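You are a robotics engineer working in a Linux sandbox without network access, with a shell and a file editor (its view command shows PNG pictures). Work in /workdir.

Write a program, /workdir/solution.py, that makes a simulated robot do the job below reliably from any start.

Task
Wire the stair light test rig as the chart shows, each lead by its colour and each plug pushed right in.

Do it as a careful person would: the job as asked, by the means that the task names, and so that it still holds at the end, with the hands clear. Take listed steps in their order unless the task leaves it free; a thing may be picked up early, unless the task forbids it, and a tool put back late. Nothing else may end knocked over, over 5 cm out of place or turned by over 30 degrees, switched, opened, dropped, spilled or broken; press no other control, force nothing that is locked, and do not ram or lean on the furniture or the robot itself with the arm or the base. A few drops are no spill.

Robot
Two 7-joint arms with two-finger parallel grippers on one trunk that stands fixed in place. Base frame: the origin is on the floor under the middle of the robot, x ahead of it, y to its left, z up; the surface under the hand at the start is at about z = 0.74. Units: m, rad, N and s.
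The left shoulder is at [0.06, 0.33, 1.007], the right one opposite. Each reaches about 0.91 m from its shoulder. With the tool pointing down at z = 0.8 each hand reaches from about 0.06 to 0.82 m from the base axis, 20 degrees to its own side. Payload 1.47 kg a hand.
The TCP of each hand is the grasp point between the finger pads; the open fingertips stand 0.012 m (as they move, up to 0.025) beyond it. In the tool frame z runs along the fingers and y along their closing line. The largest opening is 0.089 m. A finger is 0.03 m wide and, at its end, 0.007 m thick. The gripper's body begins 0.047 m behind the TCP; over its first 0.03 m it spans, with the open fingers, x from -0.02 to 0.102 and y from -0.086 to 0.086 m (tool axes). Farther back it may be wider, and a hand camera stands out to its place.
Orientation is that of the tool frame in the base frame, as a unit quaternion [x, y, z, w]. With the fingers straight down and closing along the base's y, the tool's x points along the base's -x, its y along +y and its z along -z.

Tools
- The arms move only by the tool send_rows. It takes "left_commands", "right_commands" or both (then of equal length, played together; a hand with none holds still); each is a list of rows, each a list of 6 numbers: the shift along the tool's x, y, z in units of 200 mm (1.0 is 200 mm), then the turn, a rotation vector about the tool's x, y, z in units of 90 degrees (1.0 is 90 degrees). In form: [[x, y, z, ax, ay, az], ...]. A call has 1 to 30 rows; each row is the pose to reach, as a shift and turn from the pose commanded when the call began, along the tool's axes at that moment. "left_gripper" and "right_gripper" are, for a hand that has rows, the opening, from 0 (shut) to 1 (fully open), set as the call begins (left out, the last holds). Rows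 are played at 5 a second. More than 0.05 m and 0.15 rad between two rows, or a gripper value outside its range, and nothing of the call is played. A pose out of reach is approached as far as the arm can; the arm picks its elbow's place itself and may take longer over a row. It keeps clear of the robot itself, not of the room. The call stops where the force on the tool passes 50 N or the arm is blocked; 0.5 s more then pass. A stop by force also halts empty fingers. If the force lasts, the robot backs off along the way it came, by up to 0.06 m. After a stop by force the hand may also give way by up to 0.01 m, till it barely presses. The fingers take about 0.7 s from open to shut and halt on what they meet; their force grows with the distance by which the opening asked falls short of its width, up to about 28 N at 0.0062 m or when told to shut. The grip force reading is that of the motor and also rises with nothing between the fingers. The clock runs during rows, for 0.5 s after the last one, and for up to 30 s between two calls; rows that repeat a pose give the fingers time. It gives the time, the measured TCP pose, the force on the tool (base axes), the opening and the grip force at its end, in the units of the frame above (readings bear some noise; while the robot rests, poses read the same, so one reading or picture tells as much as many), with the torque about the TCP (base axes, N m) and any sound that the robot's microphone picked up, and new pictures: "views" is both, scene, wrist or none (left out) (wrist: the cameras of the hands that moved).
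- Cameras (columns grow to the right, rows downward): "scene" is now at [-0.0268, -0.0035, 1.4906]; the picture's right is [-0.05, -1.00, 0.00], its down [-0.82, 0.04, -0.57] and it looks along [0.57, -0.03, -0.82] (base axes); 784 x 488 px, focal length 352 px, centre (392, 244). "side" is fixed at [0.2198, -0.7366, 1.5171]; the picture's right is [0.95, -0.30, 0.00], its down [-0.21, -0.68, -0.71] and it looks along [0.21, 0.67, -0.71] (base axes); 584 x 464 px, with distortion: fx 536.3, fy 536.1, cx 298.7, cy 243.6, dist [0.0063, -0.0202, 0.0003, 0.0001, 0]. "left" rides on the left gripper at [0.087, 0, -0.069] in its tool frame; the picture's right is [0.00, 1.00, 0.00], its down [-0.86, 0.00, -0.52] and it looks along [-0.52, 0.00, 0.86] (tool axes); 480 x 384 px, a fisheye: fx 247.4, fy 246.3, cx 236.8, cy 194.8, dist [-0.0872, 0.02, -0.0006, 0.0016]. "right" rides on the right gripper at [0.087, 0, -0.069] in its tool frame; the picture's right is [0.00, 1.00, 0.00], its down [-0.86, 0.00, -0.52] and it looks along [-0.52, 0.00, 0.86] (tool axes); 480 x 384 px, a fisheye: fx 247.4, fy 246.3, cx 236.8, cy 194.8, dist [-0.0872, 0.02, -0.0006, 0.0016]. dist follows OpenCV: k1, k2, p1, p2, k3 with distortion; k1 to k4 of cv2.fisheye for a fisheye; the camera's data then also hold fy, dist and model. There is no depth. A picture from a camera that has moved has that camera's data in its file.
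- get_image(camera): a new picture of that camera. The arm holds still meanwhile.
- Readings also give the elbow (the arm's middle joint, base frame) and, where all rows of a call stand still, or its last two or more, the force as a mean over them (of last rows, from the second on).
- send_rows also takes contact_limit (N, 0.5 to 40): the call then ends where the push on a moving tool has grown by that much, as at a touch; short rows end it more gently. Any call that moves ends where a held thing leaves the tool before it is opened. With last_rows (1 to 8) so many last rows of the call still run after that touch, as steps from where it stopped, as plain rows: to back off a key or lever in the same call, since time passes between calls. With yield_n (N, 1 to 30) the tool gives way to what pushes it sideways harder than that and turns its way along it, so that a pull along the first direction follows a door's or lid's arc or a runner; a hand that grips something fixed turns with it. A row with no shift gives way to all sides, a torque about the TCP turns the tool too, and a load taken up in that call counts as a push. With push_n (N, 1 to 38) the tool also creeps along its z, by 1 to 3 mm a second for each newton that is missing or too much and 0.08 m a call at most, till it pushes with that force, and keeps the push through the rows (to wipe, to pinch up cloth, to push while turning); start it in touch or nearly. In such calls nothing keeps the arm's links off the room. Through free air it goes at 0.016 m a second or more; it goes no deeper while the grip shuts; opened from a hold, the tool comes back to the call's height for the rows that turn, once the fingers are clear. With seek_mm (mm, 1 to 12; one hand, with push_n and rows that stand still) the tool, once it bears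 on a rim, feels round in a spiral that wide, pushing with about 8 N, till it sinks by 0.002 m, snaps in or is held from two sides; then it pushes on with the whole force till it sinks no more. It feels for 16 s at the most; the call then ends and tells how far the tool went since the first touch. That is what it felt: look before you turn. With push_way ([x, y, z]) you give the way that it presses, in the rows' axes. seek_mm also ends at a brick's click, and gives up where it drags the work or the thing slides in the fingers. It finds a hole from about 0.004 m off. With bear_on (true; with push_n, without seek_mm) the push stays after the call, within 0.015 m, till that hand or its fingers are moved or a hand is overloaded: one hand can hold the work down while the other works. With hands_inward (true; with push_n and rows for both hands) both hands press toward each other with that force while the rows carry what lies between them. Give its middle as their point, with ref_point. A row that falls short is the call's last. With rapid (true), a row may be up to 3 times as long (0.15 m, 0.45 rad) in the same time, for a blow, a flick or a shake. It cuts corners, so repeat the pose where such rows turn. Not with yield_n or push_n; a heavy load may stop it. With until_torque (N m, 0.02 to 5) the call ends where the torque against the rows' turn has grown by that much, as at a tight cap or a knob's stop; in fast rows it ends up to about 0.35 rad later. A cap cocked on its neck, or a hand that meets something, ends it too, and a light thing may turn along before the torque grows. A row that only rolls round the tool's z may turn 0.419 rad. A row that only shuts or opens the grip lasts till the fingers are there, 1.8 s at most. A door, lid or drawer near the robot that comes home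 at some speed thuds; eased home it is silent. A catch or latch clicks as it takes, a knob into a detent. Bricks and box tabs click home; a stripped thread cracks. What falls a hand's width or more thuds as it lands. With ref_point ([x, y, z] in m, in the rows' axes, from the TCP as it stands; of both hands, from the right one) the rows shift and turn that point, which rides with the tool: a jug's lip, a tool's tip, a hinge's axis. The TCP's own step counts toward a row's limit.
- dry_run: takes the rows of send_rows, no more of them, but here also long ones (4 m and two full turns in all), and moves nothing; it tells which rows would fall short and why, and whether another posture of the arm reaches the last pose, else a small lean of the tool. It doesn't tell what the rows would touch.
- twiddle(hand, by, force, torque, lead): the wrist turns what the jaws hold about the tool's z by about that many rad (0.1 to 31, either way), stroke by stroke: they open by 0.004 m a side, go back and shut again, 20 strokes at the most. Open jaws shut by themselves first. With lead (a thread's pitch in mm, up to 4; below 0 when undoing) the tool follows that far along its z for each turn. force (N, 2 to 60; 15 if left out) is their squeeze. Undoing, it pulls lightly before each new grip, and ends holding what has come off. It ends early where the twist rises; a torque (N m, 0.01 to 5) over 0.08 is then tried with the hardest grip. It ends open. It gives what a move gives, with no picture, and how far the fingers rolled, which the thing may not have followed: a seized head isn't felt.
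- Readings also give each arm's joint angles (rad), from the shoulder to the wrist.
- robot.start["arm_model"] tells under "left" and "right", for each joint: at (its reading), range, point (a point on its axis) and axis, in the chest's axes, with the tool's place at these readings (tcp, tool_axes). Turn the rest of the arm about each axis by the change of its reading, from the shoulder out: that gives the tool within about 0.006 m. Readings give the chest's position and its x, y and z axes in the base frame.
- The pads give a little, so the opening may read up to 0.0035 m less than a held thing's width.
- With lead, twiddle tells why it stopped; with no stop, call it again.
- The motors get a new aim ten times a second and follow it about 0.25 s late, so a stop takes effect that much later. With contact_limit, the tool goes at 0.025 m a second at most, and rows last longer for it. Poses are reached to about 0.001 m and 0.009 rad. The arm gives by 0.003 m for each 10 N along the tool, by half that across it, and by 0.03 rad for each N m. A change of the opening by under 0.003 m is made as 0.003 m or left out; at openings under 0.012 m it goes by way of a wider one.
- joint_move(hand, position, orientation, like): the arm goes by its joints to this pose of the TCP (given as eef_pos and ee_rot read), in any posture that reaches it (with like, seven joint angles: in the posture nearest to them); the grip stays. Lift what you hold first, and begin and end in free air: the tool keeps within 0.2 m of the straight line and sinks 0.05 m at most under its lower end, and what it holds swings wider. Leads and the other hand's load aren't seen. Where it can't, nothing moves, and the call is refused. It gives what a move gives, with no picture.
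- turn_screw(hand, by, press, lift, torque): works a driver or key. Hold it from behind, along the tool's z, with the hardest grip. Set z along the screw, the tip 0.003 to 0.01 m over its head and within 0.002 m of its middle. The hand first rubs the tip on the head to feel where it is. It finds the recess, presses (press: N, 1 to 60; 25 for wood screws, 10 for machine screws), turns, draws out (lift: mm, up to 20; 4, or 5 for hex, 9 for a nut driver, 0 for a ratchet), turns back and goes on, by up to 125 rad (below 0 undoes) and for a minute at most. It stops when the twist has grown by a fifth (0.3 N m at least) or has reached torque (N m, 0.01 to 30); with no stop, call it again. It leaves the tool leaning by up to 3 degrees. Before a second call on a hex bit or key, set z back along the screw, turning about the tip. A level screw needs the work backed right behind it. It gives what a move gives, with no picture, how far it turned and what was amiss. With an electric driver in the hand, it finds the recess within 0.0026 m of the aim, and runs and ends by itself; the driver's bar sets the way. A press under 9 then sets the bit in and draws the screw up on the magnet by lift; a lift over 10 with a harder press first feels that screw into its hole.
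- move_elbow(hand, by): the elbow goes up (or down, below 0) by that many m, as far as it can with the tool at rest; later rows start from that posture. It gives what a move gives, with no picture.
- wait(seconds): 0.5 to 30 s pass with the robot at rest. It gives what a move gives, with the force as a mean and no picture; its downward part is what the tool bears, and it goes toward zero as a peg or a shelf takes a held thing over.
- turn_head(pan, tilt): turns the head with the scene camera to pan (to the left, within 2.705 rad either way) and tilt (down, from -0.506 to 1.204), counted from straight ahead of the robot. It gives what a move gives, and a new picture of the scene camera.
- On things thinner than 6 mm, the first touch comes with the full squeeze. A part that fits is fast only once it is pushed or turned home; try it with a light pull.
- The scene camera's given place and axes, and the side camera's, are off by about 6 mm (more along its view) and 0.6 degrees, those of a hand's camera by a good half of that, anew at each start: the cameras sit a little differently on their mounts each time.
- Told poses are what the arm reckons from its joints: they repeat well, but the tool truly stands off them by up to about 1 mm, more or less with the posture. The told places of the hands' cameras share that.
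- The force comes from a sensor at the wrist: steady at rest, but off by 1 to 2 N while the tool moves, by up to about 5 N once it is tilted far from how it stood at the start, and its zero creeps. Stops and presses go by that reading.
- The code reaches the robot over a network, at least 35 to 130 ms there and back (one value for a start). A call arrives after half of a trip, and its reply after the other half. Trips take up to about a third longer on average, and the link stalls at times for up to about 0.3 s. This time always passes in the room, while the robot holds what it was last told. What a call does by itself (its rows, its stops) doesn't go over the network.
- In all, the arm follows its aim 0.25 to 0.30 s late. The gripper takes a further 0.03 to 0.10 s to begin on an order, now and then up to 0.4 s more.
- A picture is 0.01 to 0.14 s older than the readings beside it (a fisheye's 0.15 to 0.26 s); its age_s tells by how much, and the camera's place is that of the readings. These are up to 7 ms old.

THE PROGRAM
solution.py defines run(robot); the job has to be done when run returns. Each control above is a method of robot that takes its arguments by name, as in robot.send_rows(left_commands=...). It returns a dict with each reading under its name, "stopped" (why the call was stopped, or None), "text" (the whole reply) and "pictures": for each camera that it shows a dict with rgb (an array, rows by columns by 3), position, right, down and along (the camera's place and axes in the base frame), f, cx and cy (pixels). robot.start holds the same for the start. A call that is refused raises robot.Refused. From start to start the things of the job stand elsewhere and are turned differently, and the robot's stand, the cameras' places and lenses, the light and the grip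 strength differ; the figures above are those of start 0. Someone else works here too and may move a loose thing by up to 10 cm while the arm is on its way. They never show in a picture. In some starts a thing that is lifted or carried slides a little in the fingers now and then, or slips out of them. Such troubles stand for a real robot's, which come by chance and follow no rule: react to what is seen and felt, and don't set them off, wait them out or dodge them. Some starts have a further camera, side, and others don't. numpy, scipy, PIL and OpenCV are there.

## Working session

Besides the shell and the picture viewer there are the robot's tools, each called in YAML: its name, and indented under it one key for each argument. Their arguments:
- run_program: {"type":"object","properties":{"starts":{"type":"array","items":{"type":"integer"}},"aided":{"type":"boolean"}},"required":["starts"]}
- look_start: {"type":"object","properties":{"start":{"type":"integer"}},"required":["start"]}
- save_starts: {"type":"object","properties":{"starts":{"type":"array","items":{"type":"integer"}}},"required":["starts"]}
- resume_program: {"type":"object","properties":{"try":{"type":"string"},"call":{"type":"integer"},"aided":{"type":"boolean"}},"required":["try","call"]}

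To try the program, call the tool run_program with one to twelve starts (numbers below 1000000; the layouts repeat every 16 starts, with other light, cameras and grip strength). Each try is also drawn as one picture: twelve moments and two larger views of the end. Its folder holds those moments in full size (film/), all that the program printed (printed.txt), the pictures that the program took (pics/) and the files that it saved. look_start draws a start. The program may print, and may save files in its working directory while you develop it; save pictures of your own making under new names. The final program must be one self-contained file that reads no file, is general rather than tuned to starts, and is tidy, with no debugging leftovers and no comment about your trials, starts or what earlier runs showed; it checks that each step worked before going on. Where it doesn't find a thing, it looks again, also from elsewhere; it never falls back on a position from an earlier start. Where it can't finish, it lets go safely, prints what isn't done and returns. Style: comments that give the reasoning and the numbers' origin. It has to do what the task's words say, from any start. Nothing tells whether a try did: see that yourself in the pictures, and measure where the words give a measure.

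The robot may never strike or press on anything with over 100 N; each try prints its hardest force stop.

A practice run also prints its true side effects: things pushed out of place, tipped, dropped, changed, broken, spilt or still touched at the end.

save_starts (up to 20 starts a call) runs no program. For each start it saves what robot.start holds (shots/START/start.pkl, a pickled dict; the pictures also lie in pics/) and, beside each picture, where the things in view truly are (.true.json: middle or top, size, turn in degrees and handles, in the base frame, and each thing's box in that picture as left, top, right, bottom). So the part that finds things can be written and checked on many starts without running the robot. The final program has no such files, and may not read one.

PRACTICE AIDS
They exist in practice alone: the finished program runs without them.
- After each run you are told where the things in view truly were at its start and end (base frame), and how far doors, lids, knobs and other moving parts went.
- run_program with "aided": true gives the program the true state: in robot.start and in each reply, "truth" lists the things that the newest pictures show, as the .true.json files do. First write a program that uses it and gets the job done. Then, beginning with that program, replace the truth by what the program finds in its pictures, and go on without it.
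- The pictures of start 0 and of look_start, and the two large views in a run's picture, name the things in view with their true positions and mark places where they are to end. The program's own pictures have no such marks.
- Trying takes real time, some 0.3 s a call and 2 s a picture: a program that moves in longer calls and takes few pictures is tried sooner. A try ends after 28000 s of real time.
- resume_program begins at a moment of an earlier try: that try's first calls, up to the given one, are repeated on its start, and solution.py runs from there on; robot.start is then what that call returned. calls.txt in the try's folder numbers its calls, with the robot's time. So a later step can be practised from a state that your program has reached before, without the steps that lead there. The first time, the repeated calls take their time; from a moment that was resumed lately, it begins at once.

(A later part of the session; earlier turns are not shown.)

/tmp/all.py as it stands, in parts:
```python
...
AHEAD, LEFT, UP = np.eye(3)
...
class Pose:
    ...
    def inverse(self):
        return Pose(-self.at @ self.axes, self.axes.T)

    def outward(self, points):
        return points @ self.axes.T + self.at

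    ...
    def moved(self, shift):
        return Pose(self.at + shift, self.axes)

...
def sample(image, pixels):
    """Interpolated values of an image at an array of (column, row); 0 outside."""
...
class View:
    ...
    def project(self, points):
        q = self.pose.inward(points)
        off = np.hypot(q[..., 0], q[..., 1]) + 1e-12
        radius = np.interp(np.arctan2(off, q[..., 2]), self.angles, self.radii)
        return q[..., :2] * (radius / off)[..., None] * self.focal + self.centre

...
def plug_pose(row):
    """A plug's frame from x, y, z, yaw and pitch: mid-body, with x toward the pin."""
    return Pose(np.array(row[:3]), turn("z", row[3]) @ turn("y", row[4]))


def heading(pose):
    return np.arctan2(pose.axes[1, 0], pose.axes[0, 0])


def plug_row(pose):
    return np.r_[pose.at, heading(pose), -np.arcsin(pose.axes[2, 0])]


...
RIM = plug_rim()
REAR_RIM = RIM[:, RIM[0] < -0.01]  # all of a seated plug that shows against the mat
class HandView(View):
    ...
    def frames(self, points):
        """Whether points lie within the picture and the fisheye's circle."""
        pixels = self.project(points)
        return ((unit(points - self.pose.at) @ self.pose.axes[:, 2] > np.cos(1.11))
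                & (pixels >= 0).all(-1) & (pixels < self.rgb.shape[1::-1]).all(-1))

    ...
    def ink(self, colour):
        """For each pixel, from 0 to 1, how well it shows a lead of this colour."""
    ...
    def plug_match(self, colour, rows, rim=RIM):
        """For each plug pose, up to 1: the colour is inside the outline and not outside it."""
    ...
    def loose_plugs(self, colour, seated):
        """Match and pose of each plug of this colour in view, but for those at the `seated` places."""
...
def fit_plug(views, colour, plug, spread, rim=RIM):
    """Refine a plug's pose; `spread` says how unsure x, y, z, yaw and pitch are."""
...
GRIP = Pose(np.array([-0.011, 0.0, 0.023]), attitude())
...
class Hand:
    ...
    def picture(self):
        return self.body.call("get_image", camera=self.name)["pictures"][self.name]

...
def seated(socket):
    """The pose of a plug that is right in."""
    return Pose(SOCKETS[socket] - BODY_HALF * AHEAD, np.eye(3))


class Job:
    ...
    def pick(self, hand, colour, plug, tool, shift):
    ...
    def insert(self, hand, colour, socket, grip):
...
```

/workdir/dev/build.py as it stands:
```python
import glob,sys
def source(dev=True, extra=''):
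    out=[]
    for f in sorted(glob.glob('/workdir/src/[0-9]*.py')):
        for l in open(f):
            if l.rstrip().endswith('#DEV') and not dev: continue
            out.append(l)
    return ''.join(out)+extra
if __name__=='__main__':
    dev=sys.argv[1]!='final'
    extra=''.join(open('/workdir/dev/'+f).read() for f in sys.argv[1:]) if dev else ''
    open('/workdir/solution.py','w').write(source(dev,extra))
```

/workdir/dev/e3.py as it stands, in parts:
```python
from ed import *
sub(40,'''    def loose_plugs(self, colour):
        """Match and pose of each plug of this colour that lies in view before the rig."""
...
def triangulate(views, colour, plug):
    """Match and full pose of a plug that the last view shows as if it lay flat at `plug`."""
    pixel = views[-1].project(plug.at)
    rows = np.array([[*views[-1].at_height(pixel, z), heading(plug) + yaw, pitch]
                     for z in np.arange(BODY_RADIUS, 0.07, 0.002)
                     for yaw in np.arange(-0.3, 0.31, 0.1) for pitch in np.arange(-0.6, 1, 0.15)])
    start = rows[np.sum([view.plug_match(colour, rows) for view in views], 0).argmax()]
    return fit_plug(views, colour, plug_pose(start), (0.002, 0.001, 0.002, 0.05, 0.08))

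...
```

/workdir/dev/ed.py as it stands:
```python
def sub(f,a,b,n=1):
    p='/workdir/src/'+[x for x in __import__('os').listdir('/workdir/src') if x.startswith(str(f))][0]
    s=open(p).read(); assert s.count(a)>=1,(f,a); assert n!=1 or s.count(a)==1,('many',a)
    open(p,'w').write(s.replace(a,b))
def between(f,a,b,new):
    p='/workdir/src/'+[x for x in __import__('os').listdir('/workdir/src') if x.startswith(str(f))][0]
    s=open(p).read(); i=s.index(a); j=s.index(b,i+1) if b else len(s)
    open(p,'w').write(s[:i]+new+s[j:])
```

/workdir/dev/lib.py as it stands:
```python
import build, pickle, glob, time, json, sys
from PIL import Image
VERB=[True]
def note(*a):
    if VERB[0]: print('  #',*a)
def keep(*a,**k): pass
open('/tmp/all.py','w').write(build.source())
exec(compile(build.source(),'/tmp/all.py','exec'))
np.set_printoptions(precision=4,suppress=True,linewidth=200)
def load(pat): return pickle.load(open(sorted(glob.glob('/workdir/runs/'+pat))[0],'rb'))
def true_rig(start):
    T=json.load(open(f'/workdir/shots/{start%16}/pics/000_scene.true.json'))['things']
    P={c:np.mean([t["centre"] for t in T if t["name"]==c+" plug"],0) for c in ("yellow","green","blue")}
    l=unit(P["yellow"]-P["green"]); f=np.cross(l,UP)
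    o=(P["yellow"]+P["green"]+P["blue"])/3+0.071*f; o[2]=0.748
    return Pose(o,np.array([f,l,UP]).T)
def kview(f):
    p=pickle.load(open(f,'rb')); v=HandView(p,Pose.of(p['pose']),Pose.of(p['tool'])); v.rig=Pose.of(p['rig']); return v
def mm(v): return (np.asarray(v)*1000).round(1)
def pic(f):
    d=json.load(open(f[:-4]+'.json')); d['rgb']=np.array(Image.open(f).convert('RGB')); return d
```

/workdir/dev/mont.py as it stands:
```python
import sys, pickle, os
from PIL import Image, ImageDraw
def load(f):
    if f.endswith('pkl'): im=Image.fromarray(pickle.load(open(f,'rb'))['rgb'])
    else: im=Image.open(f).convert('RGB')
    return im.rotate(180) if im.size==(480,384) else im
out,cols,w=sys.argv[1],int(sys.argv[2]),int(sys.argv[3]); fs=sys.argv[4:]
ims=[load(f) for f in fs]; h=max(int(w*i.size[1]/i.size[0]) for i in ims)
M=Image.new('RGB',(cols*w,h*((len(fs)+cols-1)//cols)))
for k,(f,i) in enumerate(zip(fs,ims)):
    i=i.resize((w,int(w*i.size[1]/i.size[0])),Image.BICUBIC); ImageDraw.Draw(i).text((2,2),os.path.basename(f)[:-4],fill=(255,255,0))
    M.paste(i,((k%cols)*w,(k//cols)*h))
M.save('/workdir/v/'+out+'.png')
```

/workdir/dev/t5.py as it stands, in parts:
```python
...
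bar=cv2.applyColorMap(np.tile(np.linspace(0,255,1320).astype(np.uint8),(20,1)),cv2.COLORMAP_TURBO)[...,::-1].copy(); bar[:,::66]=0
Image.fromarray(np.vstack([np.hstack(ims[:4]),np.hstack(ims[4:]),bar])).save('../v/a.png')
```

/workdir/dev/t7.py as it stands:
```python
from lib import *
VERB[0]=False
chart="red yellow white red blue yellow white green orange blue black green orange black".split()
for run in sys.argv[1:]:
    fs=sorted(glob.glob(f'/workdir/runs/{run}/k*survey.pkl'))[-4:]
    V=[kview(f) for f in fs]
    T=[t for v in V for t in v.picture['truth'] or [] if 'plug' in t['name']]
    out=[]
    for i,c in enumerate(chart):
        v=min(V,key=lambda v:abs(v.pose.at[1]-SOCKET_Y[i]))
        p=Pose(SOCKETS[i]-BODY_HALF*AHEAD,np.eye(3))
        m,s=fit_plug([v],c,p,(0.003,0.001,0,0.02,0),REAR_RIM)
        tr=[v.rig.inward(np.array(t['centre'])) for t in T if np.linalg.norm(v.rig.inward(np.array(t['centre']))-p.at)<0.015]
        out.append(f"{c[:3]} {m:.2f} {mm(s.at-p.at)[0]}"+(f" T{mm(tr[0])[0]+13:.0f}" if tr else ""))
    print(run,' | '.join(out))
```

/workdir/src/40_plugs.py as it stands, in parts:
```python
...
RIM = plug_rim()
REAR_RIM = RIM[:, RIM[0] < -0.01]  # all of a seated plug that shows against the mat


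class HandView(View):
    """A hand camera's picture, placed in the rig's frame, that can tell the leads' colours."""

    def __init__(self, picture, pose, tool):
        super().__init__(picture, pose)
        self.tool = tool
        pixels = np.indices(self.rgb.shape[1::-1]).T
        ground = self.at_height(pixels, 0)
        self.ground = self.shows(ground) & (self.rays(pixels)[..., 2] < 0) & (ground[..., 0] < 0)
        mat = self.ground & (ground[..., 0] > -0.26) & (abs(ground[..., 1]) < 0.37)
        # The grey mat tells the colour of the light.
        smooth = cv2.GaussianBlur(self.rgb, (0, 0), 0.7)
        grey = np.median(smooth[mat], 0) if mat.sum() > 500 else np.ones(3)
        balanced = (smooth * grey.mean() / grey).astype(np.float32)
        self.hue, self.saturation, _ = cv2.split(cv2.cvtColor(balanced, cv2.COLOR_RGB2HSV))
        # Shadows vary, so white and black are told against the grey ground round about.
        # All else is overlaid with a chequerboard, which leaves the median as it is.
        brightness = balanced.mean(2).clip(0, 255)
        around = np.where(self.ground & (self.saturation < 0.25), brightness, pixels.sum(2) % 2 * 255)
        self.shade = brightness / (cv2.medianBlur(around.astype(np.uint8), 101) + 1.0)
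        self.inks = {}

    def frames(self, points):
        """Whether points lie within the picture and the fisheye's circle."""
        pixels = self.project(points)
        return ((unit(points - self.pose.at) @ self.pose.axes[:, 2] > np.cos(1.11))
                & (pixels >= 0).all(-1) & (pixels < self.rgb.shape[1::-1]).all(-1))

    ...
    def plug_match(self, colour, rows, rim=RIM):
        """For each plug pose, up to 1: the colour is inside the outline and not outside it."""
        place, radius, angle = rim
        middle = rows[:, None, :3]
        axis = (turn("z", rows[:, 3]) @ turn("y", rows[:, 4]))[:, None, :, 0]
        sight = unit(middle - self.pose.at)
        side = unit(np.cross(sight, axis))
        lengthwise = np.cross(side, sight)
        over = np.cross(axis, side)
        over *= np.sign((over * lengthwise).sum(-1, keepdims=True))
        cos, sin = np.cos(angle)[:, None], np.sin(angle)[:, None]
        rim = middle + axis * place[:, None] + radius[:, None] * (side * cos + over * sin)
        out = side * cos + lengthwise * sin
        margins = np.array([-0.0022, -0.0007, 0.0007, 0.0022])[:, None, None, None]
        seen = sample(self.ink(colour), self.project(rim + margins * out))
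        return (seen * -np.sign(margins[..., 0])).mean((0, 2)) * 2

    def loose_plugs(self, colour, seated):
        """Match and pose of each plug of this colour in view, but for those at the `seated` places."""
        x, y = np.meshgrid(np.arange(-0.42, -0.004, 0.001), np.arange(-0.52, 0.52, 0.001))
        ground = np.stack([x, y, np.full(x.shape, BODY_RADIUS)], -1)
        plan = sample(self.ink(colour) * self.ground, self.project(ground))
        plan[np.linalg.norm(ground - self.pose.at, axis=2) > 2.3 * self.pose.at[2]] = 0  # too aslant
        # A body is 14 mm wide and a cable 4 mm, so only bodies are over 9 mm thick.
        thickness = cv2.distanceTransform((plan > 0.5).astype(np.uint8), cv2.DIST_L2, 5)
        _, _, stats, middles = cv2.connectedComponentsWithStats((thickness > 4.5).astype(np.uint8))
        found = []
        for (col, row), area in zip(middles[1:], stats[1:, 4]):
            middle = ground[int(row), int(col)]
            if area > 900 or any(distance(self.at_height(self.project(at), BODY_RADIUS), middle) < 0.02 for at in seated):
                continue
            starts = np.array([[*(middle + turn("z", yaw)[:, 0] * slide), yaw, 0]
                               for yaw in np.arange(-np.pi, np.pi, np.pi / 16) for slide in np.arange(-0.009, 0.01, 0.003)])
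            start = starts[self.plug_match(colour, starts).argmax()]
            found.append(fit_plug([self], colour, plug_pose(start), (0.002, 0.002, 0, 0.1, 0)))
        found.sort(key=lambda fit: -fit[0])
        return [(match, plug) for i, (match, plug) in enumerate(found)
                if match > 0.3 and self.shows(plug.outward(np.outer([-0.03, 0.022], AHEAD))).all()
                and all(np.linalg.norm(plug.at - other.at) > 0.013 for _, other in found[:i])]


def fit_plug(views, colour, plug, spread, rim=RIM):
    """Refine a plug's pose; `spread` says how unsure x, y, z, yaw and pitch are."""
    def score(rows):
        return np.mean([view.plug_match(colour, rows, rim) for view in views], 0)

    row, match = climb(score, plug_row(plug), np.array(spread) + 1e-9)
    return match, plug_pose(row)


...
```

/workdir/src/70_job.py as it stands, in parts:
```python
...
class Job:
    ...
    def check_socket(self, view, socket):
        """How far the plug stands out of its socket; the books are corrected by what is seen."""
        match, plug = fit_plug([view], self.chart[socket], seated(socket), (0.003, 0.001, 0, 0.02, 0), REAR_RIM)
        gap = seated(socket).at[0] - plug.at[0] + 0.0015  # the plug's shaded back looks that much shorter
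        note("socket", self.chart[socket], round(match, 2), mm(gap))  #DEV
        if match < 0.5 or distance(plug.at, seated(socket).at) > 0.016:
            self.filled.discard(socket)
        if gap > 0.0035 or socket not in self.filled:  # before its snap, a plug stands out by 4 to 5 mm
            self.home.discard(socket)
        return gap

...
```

```bash
cd /workdir; dev/L 008_start34 1 '$' 210 | grep -v "rig_shift\|survey\|overview\|park<\|# socket\|find_rig\|let_go\|<park" | awk '/========= white/{n++} n>=2' | head -24; grep -n "50 N\|passed\|backed" runs/008_start34/log.txt | cut -c1-420; dev/L 008_start75 1 '$' 210 | grep -B12 -m1 "TROUBLE" | grep -v rig_shift; cd runs/008_start34; python3 ../../dev/mont.py a 4 440 k193* k195* k199* k202* k220* k224* k273* k277* $(ls k3*sight* | head -2) $(ls k3*pick* | head -1) $(ls k3*work* | head -1)
```

```text
 # ========= white [ -76.2 -190.9 7. ] 218.0
c297 t=472.3 sight_plug<wire R n=8 at=[-87.3 -251.2 115.2] r=[-0.001 -0.001 -0.001] F=[0.3 -0.1 -0.2] w=0.0 q=[-1.1 0.6 1.1 2. -0.8 0.7 -2.7] 
 # found [(0.67 ([ -69.1 -177.2 7.  -150.5 0. ]))] [([ -68.7 -179.4 10.6]) ([-11.7 18.9 42.6])]
c299 t=473.8 sight_plug<wire R n=3 at=[-79.6 -175.1 115.3] r=[0.005 0.001 -0.153] F=[-0.2 0.0 -0.1] w=0.0 q=[-0.9 0.6 1. 2. -0.8 0.7 -2.4] 
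 # found [(0.69 ([ -70.3 -180.9 7.  -292.4 0. ]))] [([ -68.7 -180.4 10.6]) ([-11.5 17.8 42.6])]
 # two sides 0.59 [ -71.2 -180.3 8.7 -265.5 -78.7]
 # way in [-53.7 -25.6 0. ]
c301 t=475.3 pick<wire R n=2 at=[-134.7 -203.3 90.9] r=[-0.004 0. -0.292] F=[0.4 -0.1 -0.2] w=0.0 q=[-1. 0.4 1. 2.2 -0.8 0.6 -2.2] 
c302 t=480.1 pick<wire R n=21 at=[-80.8 -178.4 45.6] r=[-0.002 0.002 -0.292] F=[0.0 -0.4 -0.8] w=0.0 q=[-0.7 0.7 0.8 2. -1. 0.7 -2.1] {cl5} 
c303 t=481.1 pick<wire R n=2 at=[-80.6 -177.4 46.6] r=[-0.004 0.002 -0.292] F=[-0.4 -0.8 -0.3] w=27.6 q=[-0.7 0.7 0.8 2. -1. 0.7 -2.1] 
 # low 0.18 [ 2.1 -1.9 0. -67.1 -0. ]
c305 t=483.0 pick<wire R n=6 at=[-80.9 -177.8 32.9] r=[0.003 -0.012 -0.295] F=[-1.9 -1.6 5.4] w=28.5 q=[-0.7 0.7 0.8 2. -1.1 0.6 -2. ] {cl8} 
c306 t=484.0 set_opening<pick R n=2 at=[-78.5 -177.3 41.2] r=[-0.003 -0.014 -0.298] F=[-2.5 -0.4 7.3] w=0.0 q=[-0.7 0.7 0.8 2. -1. 0.6 -2. ] stopped in row 1 (right hand): the force on the tool passed its limit
 # TROUBLE the fingers shut to 0 mm not on the white plug alone
 # head says [ 0.9 0.3 0. 0. 0. -4.5]
 # ========= white [11. 71.9 7. ] 218.0
c322 t=510.2 sight_plug<wire R n=7 at=[-69.4 11.8 113.8] r=[-0.003 -0.001 0.04 ] F=[0.2 -0.3 0.0] w=0.0 q=[-0.4 0.7 1. 1.8 -0.9 0.9 -2.2] 
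 # found [] [([ -72.5 -186.8 8.6]) ([-12.5 18.4 42.6])]
 # TROUBLE the white plug is not where it was
 # head says [-0.5 1. 0. 0. 0. -4.1]
 # ========= white [ -74. -185.8 7. ] 218.0
c339 t=537.3 sight_plug<wire R n=6 at=[-116.7 -230. 115.3] r=[0.003 -0.001 -0.602] F=[0.3 0.3 -0.2] w=0.0 q=[-1. 0.4 1. 2.1 -0.8 0.7 -2. ] 
 # found [(0.54 ([ -76.2 -185.  7.  -807.3 0. ]))] [([ -71.1 -188.5 8.6]) ([-11.1 16.8 42.6])]
c341 t=538.7 sight_plug<wire R n=3 at=[-85.5 -178.9 114.3] r=[-0.005 -0. -0.6 ] F=[-0.2 -0.3 -0.5] w=0.0 q=[-0.8 0.5 1. 2. -0.9 0.8 -1.8] 
508:c306 t=484.0 w=1641 set_opening<pick R n=2 at=[-78.5 -177.3 41.2] r=[-0.003 -0.014 -0.298] F=[-2.5, -0.4, 7.3] T=[0.03, 0.16, 0.02] w=0.0 g=22.3 q=[-0.7 0.7 0.8 2. -1. 0.6 -2. ]  stopped in row 1 (right hand): the force on the tool passed its limit at 50 N (the readings are from after the stop); the commanded pose is now the measured one stopped in row 1 (right hand): the force on the tool passed its limit at 50 
c235 t=387.4 sight_plug<wire L n=4 at=[-79.7 289.5 115.5] r=[0.004 0. 0.403] F=[0.0 0.5 -0.1] w=0.0 q=[-1.1 0.8 1.3 1.9 -1.2 1. -2. ] 
 # found [(0.6 ([-69.5 295.  7.  407.6 -0. ]))] [([-12.2 254.3 42.4]) ([-67.2 295.3 8.4])]
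 # two sides 0.7 [-70.2 294.7 7.9 396.3 39.5]
 # way in [-4.8 11. 0. ]
c237 t=389.9 pick<wire L n=1 at=[-84.1 301.3 91. ] r=[-0.005 0.002 0.41 ] F=[-0.2 0.3 -0.1] w=0.0 q=[-1.1 0.9 1.3 1.9 -1.2 1. -2. ] 
c238 t=393.0 pick<wire L n=12 at=[-79.5 290.9 46.1] r=[0.005 0.004 0.41 ] F=[-0.5 1.0 0.2] w=0.0 q=[-1. 0.9 1.2 1.9 -1.3 0.9 -2. ] {cl5} 
c239 t=394.0 pick<wire L n=2 at=[-79.8 291. 46.2] r=[-0.005 -0.006 0.41 ] F=[-0.6 1.5 0.1] w=27.6 q=[-1. 0.9 1.2 1.9 -1.3 0.9 -2. ] 
 # low 0.76 [ 10.4 4.8 -0. 431.6 -0. ]
c241 t=396.0 pick<wire L n=6 at=[-79.7 290.6 30. ] r=[0.004 0.002 0.401] F=[-0.9 0.5 0.2] w=27.9 q=[-1. 0.9 1.1 1.9 -1.3 0.9 -2. ] {cl8} 
c242 t=397.6 set_opening<pick L n=2 at=[-79.4 290.4 31.5] r=[0.004 0. 0.401] F=[-0.3 0.0 2.9] w=12.7 q=[-1. 0.9 1.1 1.9 -1.3 0.9 -1.9] 
c244 t=398.8 pick<wire L n=2 at=[-80.4 290.1 43.5] r=[-0.005 0.002 0.41 ] F=[-0.1 0.2 -0.1] w=0.0 q=[-1. 0.9 1.2 1.9 -1.3 0.9 -2. ] {cl6} stopped in row 2 (left hand): the held thing left the tool stopped in ro
 # TROUBLE stopped in row 2 (left hand): the held thing left the tool
```

View /workdir/v/a.png

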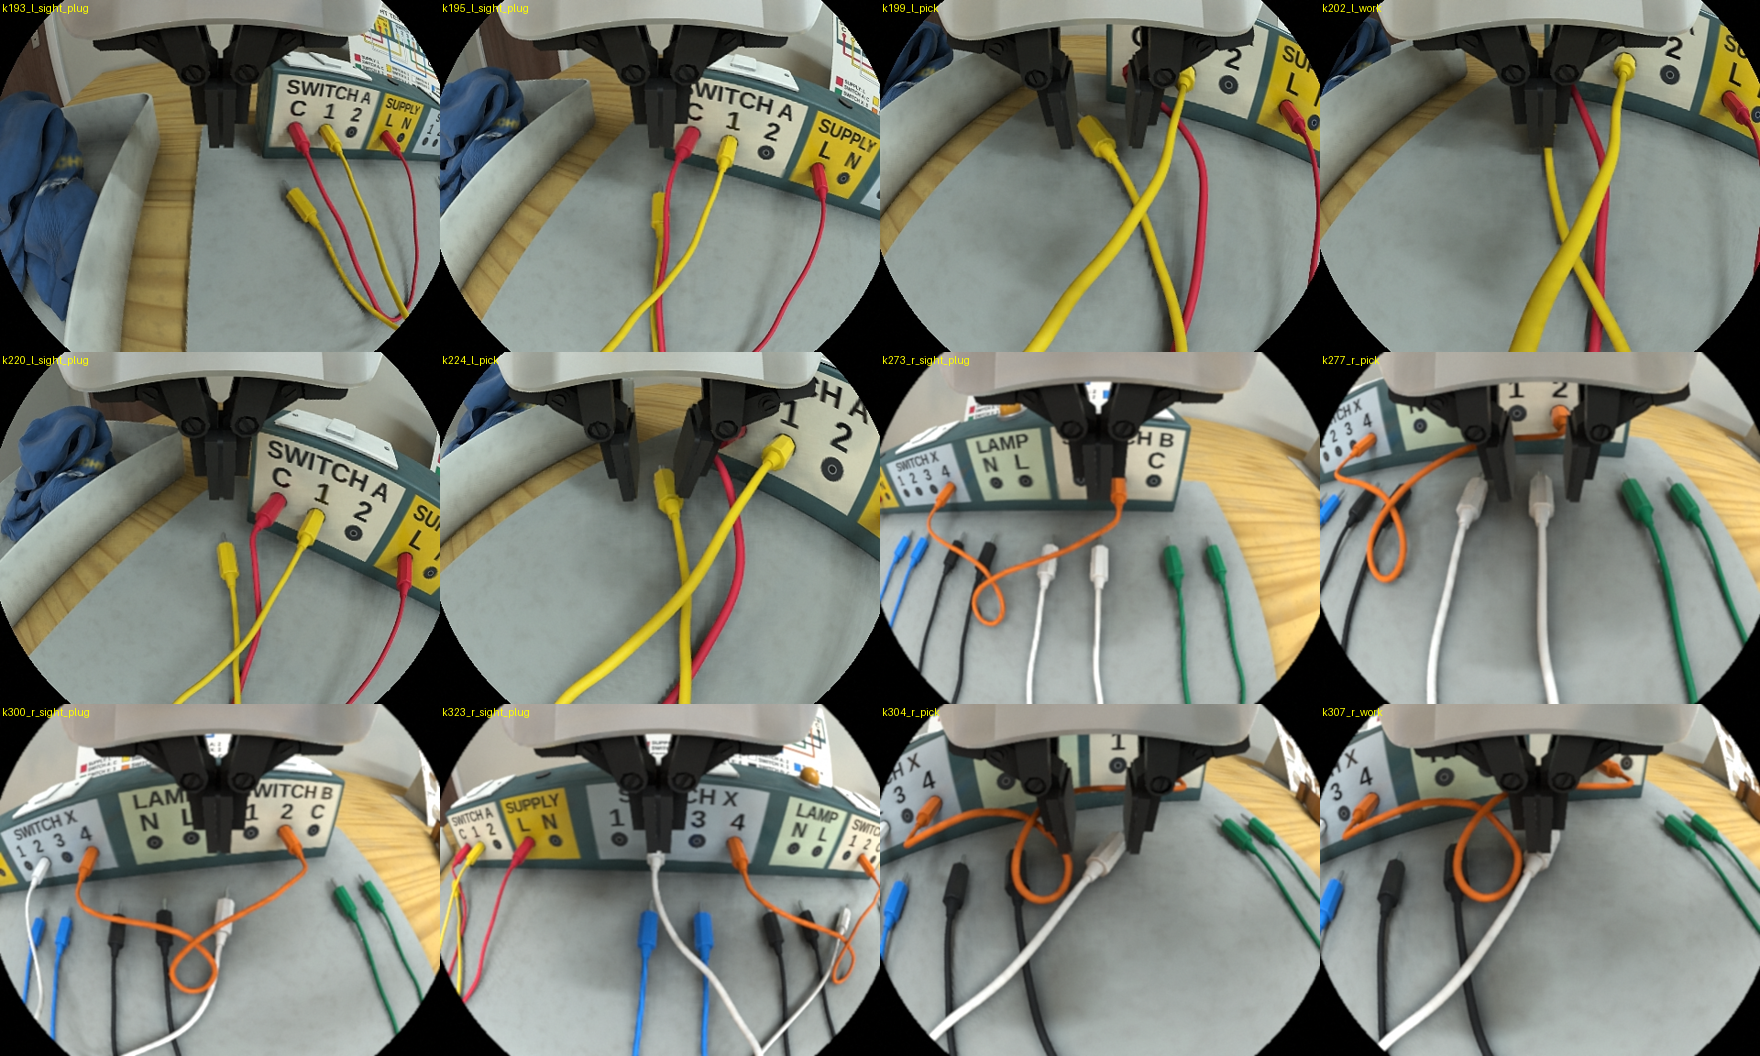

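```bash
cd /workdir; grep -h "# low\|# two sides" runs/008_start{34,75}/log.txt | sed -E 's/ +/ /g' | tr '\n' ';' | sed 's/; # two/\n two/g' | cut -c1-120; cd dev; cat > t11.py <<'E'
from lib import *
import re
def colour_of(f):
    n=int(re.search(r'k(\d+)_',f).group(1)); c=None
    for l in open(f.rsplit('/',1)[0]+'/log.txt'):
        if '=====' in l: c=l.split()[2]
        if l.startswith(f'c{n} '): return c
if __name__=='__main__':
    fs=[f for f in sorted(glob.glob('/workdir/runs/00[78]*/k*pick.pkl')+glob.glob('/workdir/runs/00[78]*/k*insert.pkl')) if colour_of(f)=='white']
    rows=[[],[],[],[]]
    for f in fs[:19:2]:
        v=kview(f); cr=lambda a:a[190:300,190:285][::-1,::-1]
        g=lambda a:np.repeat(np.clip(cr(a)*255,0,255)[...,None],3,2)
        s=cv2.GaussianBlur(v.rgb,(0,0),1.0); rb=np.log((s[...,0]+1)/(s[...,1:].mean(2)+1)); m=np.median(rb[v.ground&(v.saturation<.2)])
        rows[0].append(cr(v.rgb)); rows[1].append(g(v.ink('white'))); rows[2].append(g((v.shade-0.7)/0.7)); rows[3].append(g((rb-m)/0.15+.3))
        print(f[14:],np.median(s[v.ground&(v.saturation<.2)],0).round(),end='; ')
    Image.fromarray(cv2.resize(np.vstack([np.hstack(r) for r in rows]).astype(np.uint8),None,fx=1.9,fy=1.9)).save('../v/a.png')
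E
python3 t11.py
```

```text
 # two sides 0.78 [-74.9 237.9 6.3 -0.1 12. ]; # low 0.83 [-1.8 -0.1 0. 3.4 -0. ]
 two sides 0.87 [-65.9 176.3 8.8 707.8 86.4]; # low 0.86 [0.5 1.1 0. 9.7 0. ]
 two sides 0.84 [-72.8 130. 5.1 18. 46.1]; # low 0.79 [-0.5 -0.5 -0. 0.7 -0. ]
 two sides 0.79 [ -74.5 86.2 8.3 -718.9 63.6]; # low 0.83 [-0.5 0.1 -0. -7.9 0. ]
 two sides 0.78 [-79.1 346.7 8.8 -13.7 56.8]; # low 0.89 [-0.7 -1.1 -0. 1. -0. ]
 two sides 0.68 [-73.6 293.2 9.1 388.6 5.6]; # low 0.78 [ 9.8 4.5 -0. 422.4 0. ]
 two sides 0.78 [-54.3 306.6 6.4 730. -3. ]; # low 0.87 [ 4.6 -0.2 0. 136.4 0. ]
 two sides 0.82 [-49.6 307.5 6.8 890.3 21.7]; # low 0.76 [ 0.5 1.2 0. 33.6 0. ]
 two sides 0.88 [ -71.9 -238.2 4.7 19. 94.9]; # low 0.69 [ 3.6 -1.2 0. 14.7 -0. ]
 two sides 0.59 [ -71.2 -180.3 8.7 -265.5 -78.7]; # low 0.18 [ 2.1 -1.9 0. -67.1 -0. ]
 two sides 0.81 [-73.4 238.5 5.4 -9.8 16.1]; # low 0.83 [-0.8 0.9 -0. -2.6 0. ]
 two sides 0.82 [-66. 176.2 8.1 719.7 48.8]; # low 0.84 [ 1.5 -0.2 -0. -3.9 -0. ]
 two sides 0.84 [-72.4 130.7 5.1 5.7 56.7]; # low 0.78 [-1.9 0.9 -0. 1.9 0. ]
 two sides 0.82 [ -70.6 83.6 3.9 -729.5 61.5]; # low 0.88 [ 0.9 0.1 -0. 0.8 0. ]
 two sides 0.76 [-72.9 346.7 4.9 1.9 -5.1]; # low 0.84 [-0.3 0.5 0. -2.7 -0. ]
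 two sides 0.7 [-70.2 294.7 7.9 396.3 39.5]; # low 0.76 [ 10.4 4.8 -0. 431.6 -0. ]
 two sides 0.81 [-48.6 309.8 7.3 716. 70.5]; # low 0.68 [ 1.4 -1.6 -0. 80.7 0. ]
 two sides 0.77 [-47.8 308.9 7.6 799.7 25.4]; # low 0.76 [ 0.3 0.4 -0. 21.1 -0. ]
 two sides 0.83 [ -75.4 -237.7 8.4 15.7 131.1]; # low 0.9 [-0.5 -0.2 0. 7.1 0. ]
 two sides 0.7 [ -68.2 -181.4 4.9 -276.8 127.7]; # low 0.18 [ 2.1 -2.5 0. -119.5 0. ];
007_start0/k229_r_pick.pkl [143. 154. 149.]; 007_start0/k234_r_insert.pkl [136. 148. 144.]; 007_start0/k259_l_pick.pkl [152. 162. 161.]; 007_start13/k232_l_pick.pkl [152. 163. 157.]; 007_start13/k237_l_insert.pkl [140. 149. 144.]; 007_start13/k291_l_pick.pkl [142. 152. 148.]; 008_start34/k277_r_pick.pkl [152. 159. 155.]; 008_start34/k283_r_insert.pkl [141. 148. 146.]; 008_start75/k316_r_pick.pkl [135. 147. 146.]; 008_start75/k322_r_insert.pkl [137. 147. 145.]; 
```

View /workdir/v/a.png

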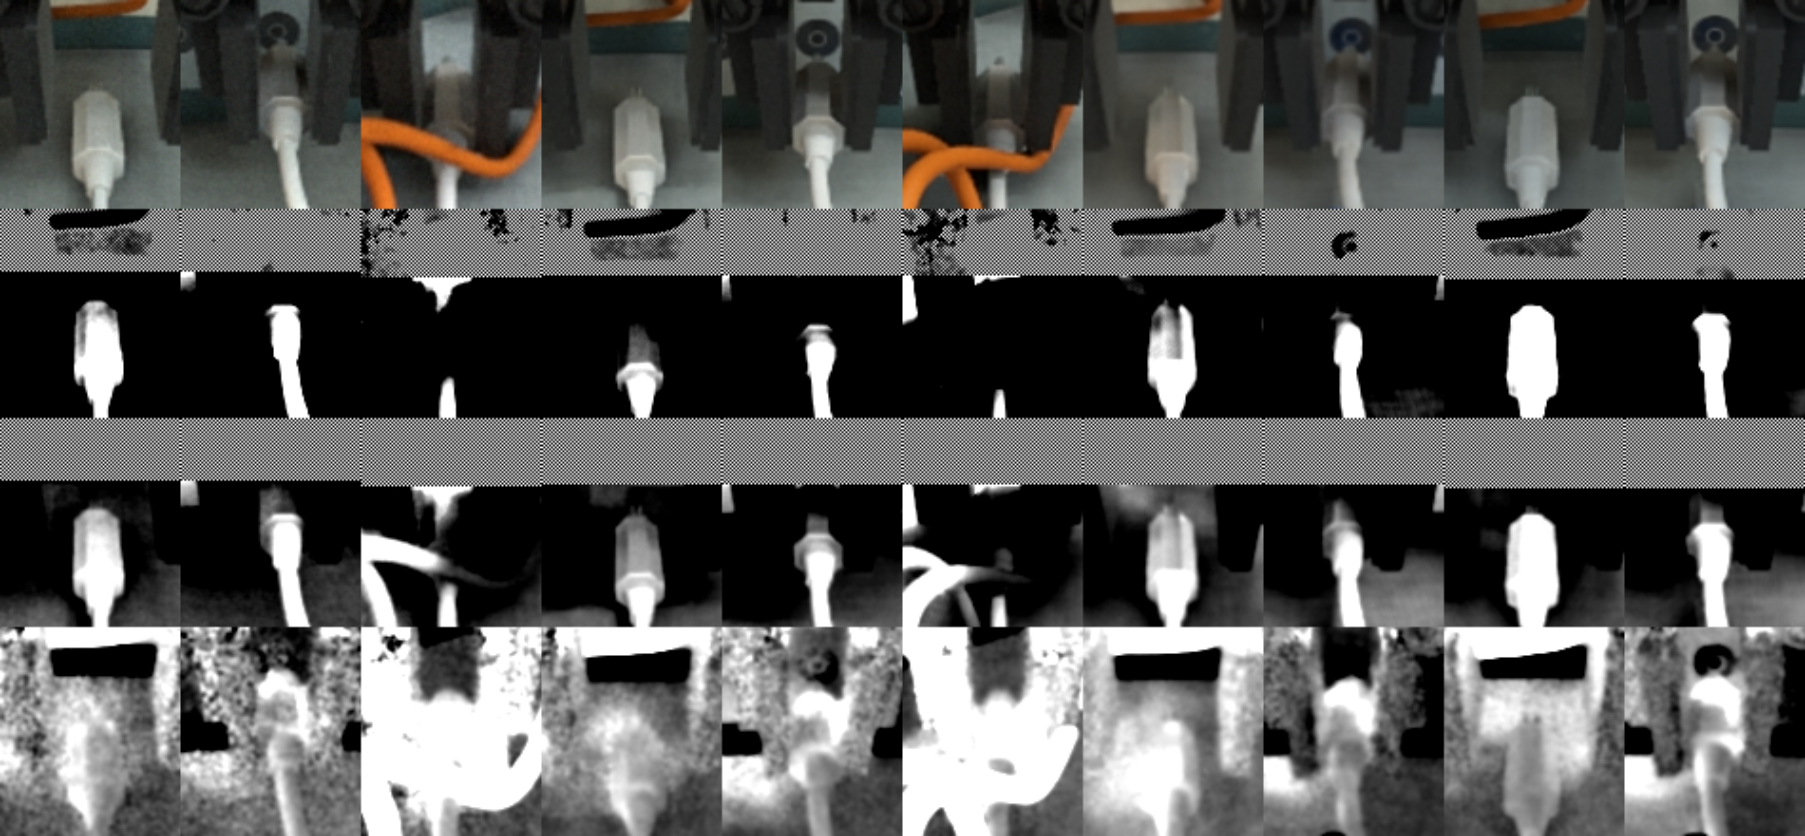

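```bash
cd /workdir/dev; python3 - <<'E'
from ed import *
between(40,"        balanced = (smooth","    def frames(",'''        balanced = (smooth * grey.mean() / grey).astype(np.float32)
        self.hue, self.saturation, _ = cv2.split(cv2.cvtColor(balanced, cv2.COLOR_RGB2HSV))
        # Shadows vary, so white and black are told against the grey ground round about.
        # All else is overlaid with a chequerboard, which leaves the median as it is.
        brightness = balanced.mean(2).clip(1, 254)
        around = np.where(self.ground & (self.saturation < 0.25), brightness, pixels.sum(2) % 2 * 255)
        around = cv2.medianBlur(around.astype(np.uint8), 101)
        self.shade = brightness / np.where(around % 255, around, grey.mean())
        # Scaled so that, in light or shadow, they step up by about 1 from the mat to a plug.
        self.tones = {"white": np.log(balanced.min(2) + 5) / 0.25, "black": -np.log(balanced.max(2) + 5) / 0.7}
        self.inks = {}

''')
between(40,"        margins = np.array([-0.0022","    def loose_plugs(",'''        margins = np.array([[-0.0022, -0.0007], [0.0022, 0.0007]])[..., None, None, None]
        inside, outside = sample(self.tones.get(colour, self.ink(colour)), self.project(rim + margins * out))
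        return (inside - outside).clip(-1, 1).mean((0, 2))

    def plug_near(self, colour, plug):
        """Match and pose of a plug that may have swung or slid a little on the mat."""
        slides = np.arange(-0.02, 0.021, 0.002)
        moves = np.array(list(itertools.product(slides, slides, [0], np.arange(-1.05, 1.1, 0.15), [0])))
        rows = plug_row(plug) + moves
        start = rows[(self.plug_match(colour, rows) - 4 * np.linalg.norm(moves[:, :2], axis=1)).argmax()]
        return max((fit_plug([self], colour, pose, ON_THE_MAT) for pose in (plug, plug_pose(start))), key=lambda fit: fit[0])

''')
sub(40,"(0.002, 0.002, 0, 0.1, 0)","ON_THE_MAT")
sub(40,"REAR_RIM = RIM[:, RIM[0] < -0.01]  # all of a seated plug that shows against the mat\n","""REAR_RIM = RIM[:, RIM[0] < -0.01]  # all of a seated plug that shows against the mat
# How unsure x, y, z, yaw and pitch are when a plug's pose is refined.
ON_THE_MAT = (0.002, 0.002, 0, 0.1, 0)
IN_THE_AIR = (0.002, 0.001, 0.002, 0.05, 0.08)
IN_A_SOCKET = (0.003, 0.001, 0, 0.02, 0)
""")
sub(40,'''"""Refine a plug's pose; `spread` says how unsure x, y, z, yaw and pitch are."""''','''"""Match and refined pose of a plug."""''')
sub(40,"plug_pose(start), (0.002, 0.001, 0.002, 0.05, 0.08))","plug_pose(start), IN_THE_AIR)")
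sub(70,"seated(socket), (0.003, 0.001, 0, 0.02, 0), REAR_RIM)","seated(socket), IN_A_SOCKET, REAR_RIM)")
sub(40,"if match > 0.3 and self.shows","if match > 0.4 and plug.at[0] < -0.004 and self.shows")
E
cat > t12.py <<'E'
from t11 import *
import collections
VERB[0]=False
R=collections.defaultdict(list)
for f in sorted(glob.glob('/workdir/runs/00[678]*/k*pick.pkl')):
    v=kview(f); c=colour_of(f)
    if v.picture['width']<0.02: continue
    p=v.tool.moved(-0.016*UP)@GRIP.inverse(); p=plug_pose([*p.at[:2],.007,heading(p),0]); t=time.time()
    m,s=v.plug_near(c,p); d=plug_row(p.inverse()@s)
    R[c].append(f"{m:.2f}({d[0]*1e3:.0f},{d[1]*1e3:.0f},{d[3]:.2f})")
for c in R: print(c,' '.join(R[c][:14] if c in 'orange red blue' else R[c]))
print(time.time()-t)
for f in sorted(glob.glob('/workdir/runs/00[78]_start[137]?/k*sight*.pkl')):
    v=kview(f); c=colour_of(f)
    if c=='white': print(f[18:-15],*[[(round(float(m),2),*mm(p.at[:2]).round().astype(int).tolist(),round(float(heading(p)),2)) for m,p in v.loose_plugs(k,[seated(6).at])] for k in ('white','black')])
E
python3 t12.py | sed 's/, /,/g'; python3 t7.py 007_start0 007_start13 007_start11 | grep -o "\(whi\|bla\)[^|]*" | tr '\n' '|'
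```

```text
orange 0.85(-1,-1,-0.00) 0.87(1,-1,-0.00) 0.64(-1,0,0.03) 0.83(-2,-0,0.00) 0.87(-1,2,0.00) 0.84(4,-1,-0.00) 0.84(2,2,-0.01) 0.82(-1,2,0.02) 0.85(3,1,0.00) 0.85(-1,-0,0.00) 0.86(-0,-0,-0.01) 0.83(-2,1,0.01) 0.84(-1,1,-0.00) 0.85(0,1,-0.01)
red 0.72(1,-1,0.01) 0.73(0,-0,0.01) 0.83(-0,-0,-0.01) 0.74(1,-1,0.00) 0.90(-0,-1,-0.00) 0.74(0,1,0.01) 0.91(-0,-0,0.01) 0.71(1,-1,0.01) 0.87(0,-3,0.00) 0.83(-0,-1,-0.02) 0.79(-1,-1,0.00) 0.83(-1,0,-0.00) 0.78(-3,-0,-0.00) 0.88(1,-0,-0.01)
blue 0.87(1,2,0.01) 0.87(1,0,0.01) 0.85(-0,2,0.01) 0.88(0,-0,0.00) 0.90(-0,1,0.01) 0.88(-1,-1,0.00)
white 1.00(1,1,0.02) 0.60(15,-12,-0.21) 0.99(-1,-0,0.04) 0.59(8,-8,-0.54) 0.89(2,-1,0.04) 0.74(-1,-6,-0.52) 1.00(1,-0,0.02) 0.65(1,-8,-0.44)
green 0.57(3,1,0.00) 0.61(-0,1,-0.00) 0.62(3,1,-0.02)
yellow 0.83(-2,-1,0.01) 0.86(-1,-0,-0.00) 0.89(-1,-2,0.00) 0.78(9,4,0.43) 0.87(5,-3,0.13) 0.76(-0,-3,0.23) 0.84(-0,0,-0.01) 0.76(10,4,0.43) 0.68(1,-7,0.08) 0.76(-1,-6,0.22)
0.10067629814147949
start11/k166_l [(0.99,-71,-237,-0.02),(0.83,-72,-192,0.03)] [(0.79,-74,-128,-0.0),(0.67,-83,-85,0.0)]
start11/k182_l [(0.99,-70,-239,-0.0),(0.69,-70,-193,0.06)] [(0.79,-71,-130,-0.01),(0.65,-82,-86,-0.01),(0.61,-99,-129,0.04)]
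start11/k198_l [(0.97,-74,-237,-0.01),(0.83,-75,-193,0.03)] [(0.73,-76,-130,0.0),(0.65,-88,-87,0.0)]
start11/k214_l [(0.98,-74,-239,-0.02),(0.82,-74,-195,0.04)] [(0.77,-75,-132,-0.01),(0.62,-85,-89,-0.03)]
start13/k228_l [(1.0,-72,-238,0.01),(0.88,-72,-193,0.03),(0.72,-77,-157,1.99),(0.66,-63,-184,-1.07)] [(0.74,-73,-130,0.01),(0.66,-77,-87,-0.06)]
start13/k284_l [(0.96,-67,-180,-0.71),(0.61,-51,-152,1.97),(0.54,-51,-70,1.77)] [(0.59,-65,-120,-1.29),(0.52,-103,-86,-0.01),(0.51,-99,-132,-0.15)]
start34/k271_r [(0.96,-75,-239,0.01),(0.58,-84,-195,-0.03)] [(0.65,-78,-86,0.05),(0.54,-69,-130,3.1)]
start34/k273_r [(1.0,-73,-236,-0.0),(0.87,-74,-192,-0.02),(0.53,-62,-180,-1.06)] [(0.7,-75,-83,0.03),(0.7,-76,-128,-0.01)]
start34/k298_r [(0.81,-71,-177,-0.17)] [(0.67,-78,-86,0.01),(0.54,-78,-130,0.08)]
start34/k300_r [(0.94,-70,-179,-0.26)] [(0.7,-76,-129,0.01),(0.64,-86,-85,0.01)]
start34/k323_r [(0.73,-73,-187,2.28),(0.52,-44,-107,-2.21),(0.43,-56,-146,0.46),(0.42,-49,-70,-3.02)] [(0.72,-75,-87,0.01),(0.55,-95,-124,0.06)]
start34/k340_r [(0.93,-74,-186,-0.82),(0.43,-56,-107,0.62)] [(0.68,-76,-129,-0.0),(0.67,-75,-86,0.01)]
start34/k342_r [(0.46,-126,-104,1.59)] [(0.71,-76,-128,0.0),(0.7,-76,-85,0.01)]
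start75/k310_r [(0.99,-76,-238,-0.0),(0.79,-79,-194,-0.04)] [(0.72,-78,-87,0.01),(0.49,-65,-130,2.89)]
start75/k312_r [(0.99,-74,-238,-0.02),(0.73,-74,-193,0.03)] [(0.83,-76,-129,0.01),(0.7,-84,-85,0.04)]
start75/k342_l [(0.87,-69,-181,-0.23),(0.59,-51,-194,2.05),(0.55,-80,-116,0.14),(0.49,-70,-71,-0.01)] [(0.85,-74,-85,0.0),(0.72,-72,-130,-0.01)]
start75/k344_l [(0.63,-66,-152,-2.25),(0.62,-81,-187,2.13),(0.59,-55,-194,1.99),(0.56,-80,-108,0.65)] [(0.76,-76,-130,0.01),(0.71,-80,-86,0.0)]
start75/k366_l [(0.55,-56,-104,-1.99)] [(0.69,-85,-86,-0.01),(0.67,-98,-127,-0.16),(0.48,-68,-139,1.14)]
start75/k383_l [(0.56,-55,-106,-1.95)] [(0.71,-77,-132,-0.03),(0.69,-85,-88,-0.02),(0.67,-99,-129,-0.16)]
whi 0.98 1.6 T0 |whi 0.98 3.8 T2 |bla 0.13 10.2 |bla 0.14 8.4|whi 0.99 3.0 T1 |whi 0.96 6.1 T2 |bla 0.23 31.4 |bla 0.16 9.1|whi 0.03 -10.2 |whi 0.13 1.4 |bla 0.11 8.7 |bla 0.24 9.4|
```

```bash
cd /workdir/dev; cat > t13.py <<'E'
from t11 import *
VERB[0]=False
def draw(im,v,p,col,S):
    P=v.project(p.outward(np.array([[-.016,.007,0],[.016,.007,0],[.032,0,0],[.016,-.007,0],[-.016,-.007,0]])))
    cv2.polylines(im,[((P+.5)*S).astype(np.int32)],True,col,1)
ims=[]; c=sys.argv[1]
for pat in sys.argv[2:]:
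    f=sorted(glob.glob('/workdir/runs/'+pat+'*'))[0]; v=kview(f); S=2
    im=cv2.resize(v.picture['rgb'],None,fx=S,fy=S,interpolation=cv2.INTER_CUBIC)
    if 'pick' in f:
        p=v.tool.moved(-0.016*UP)@GRIP.inverse(); F=[v.plug_near(c,plug_pose([*p.at[:2],.007,heading(p),0]))]
    else: F=v.loose_plugs(c,[seated(6).at])
    for m,p in F: draw(im,v,p,(255,0,255),S)
    print(pat,[(round(float(m),2),*mm(p.at[:2]).round().astype(int).tolist(),round(float(heading(p)),2)) for m,p in F])
    k=np.repeat(cv2.resize(v.ink(c)*255,None,fx=S,fy=S)[...,None],3,2).astype(np.uint8)
    r=slice(340,620) if 'pick' in f else slice(170,450)
    ims.append(np.vstack([a[r,290:660][::-1,::-1] for a in (im,k)]))
while len(ims)%5: ims.append(ims[0]*0)
Image.fromarray(np.vstack([np.hstack(ims[i:i+5]) for i in range(0,len(ims),5)])).save('../v/a.png')
E
python3 t13.py white 008_start34/k342 008_start75/k344 008_start75/k366 008_start34/k304 007_start0/k256
```

```text
008_start34/k342 [(0.46, -126, -104, 1.59)]
008_start75/k344 [(0.63, -66, -152, -2.25), (0.62, -81, -187, 2.13), (0.59, -55, -194, 1.99), (0.56, -80, -108, 0.65)]
008_start75/k366 [(0.55, -56, -104, -1.99)]
008_start34/k304 [(0.74, -73, -186, -0.81)]
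007_start0/k256 [(0.6, -63, -199, -0.94)]
```

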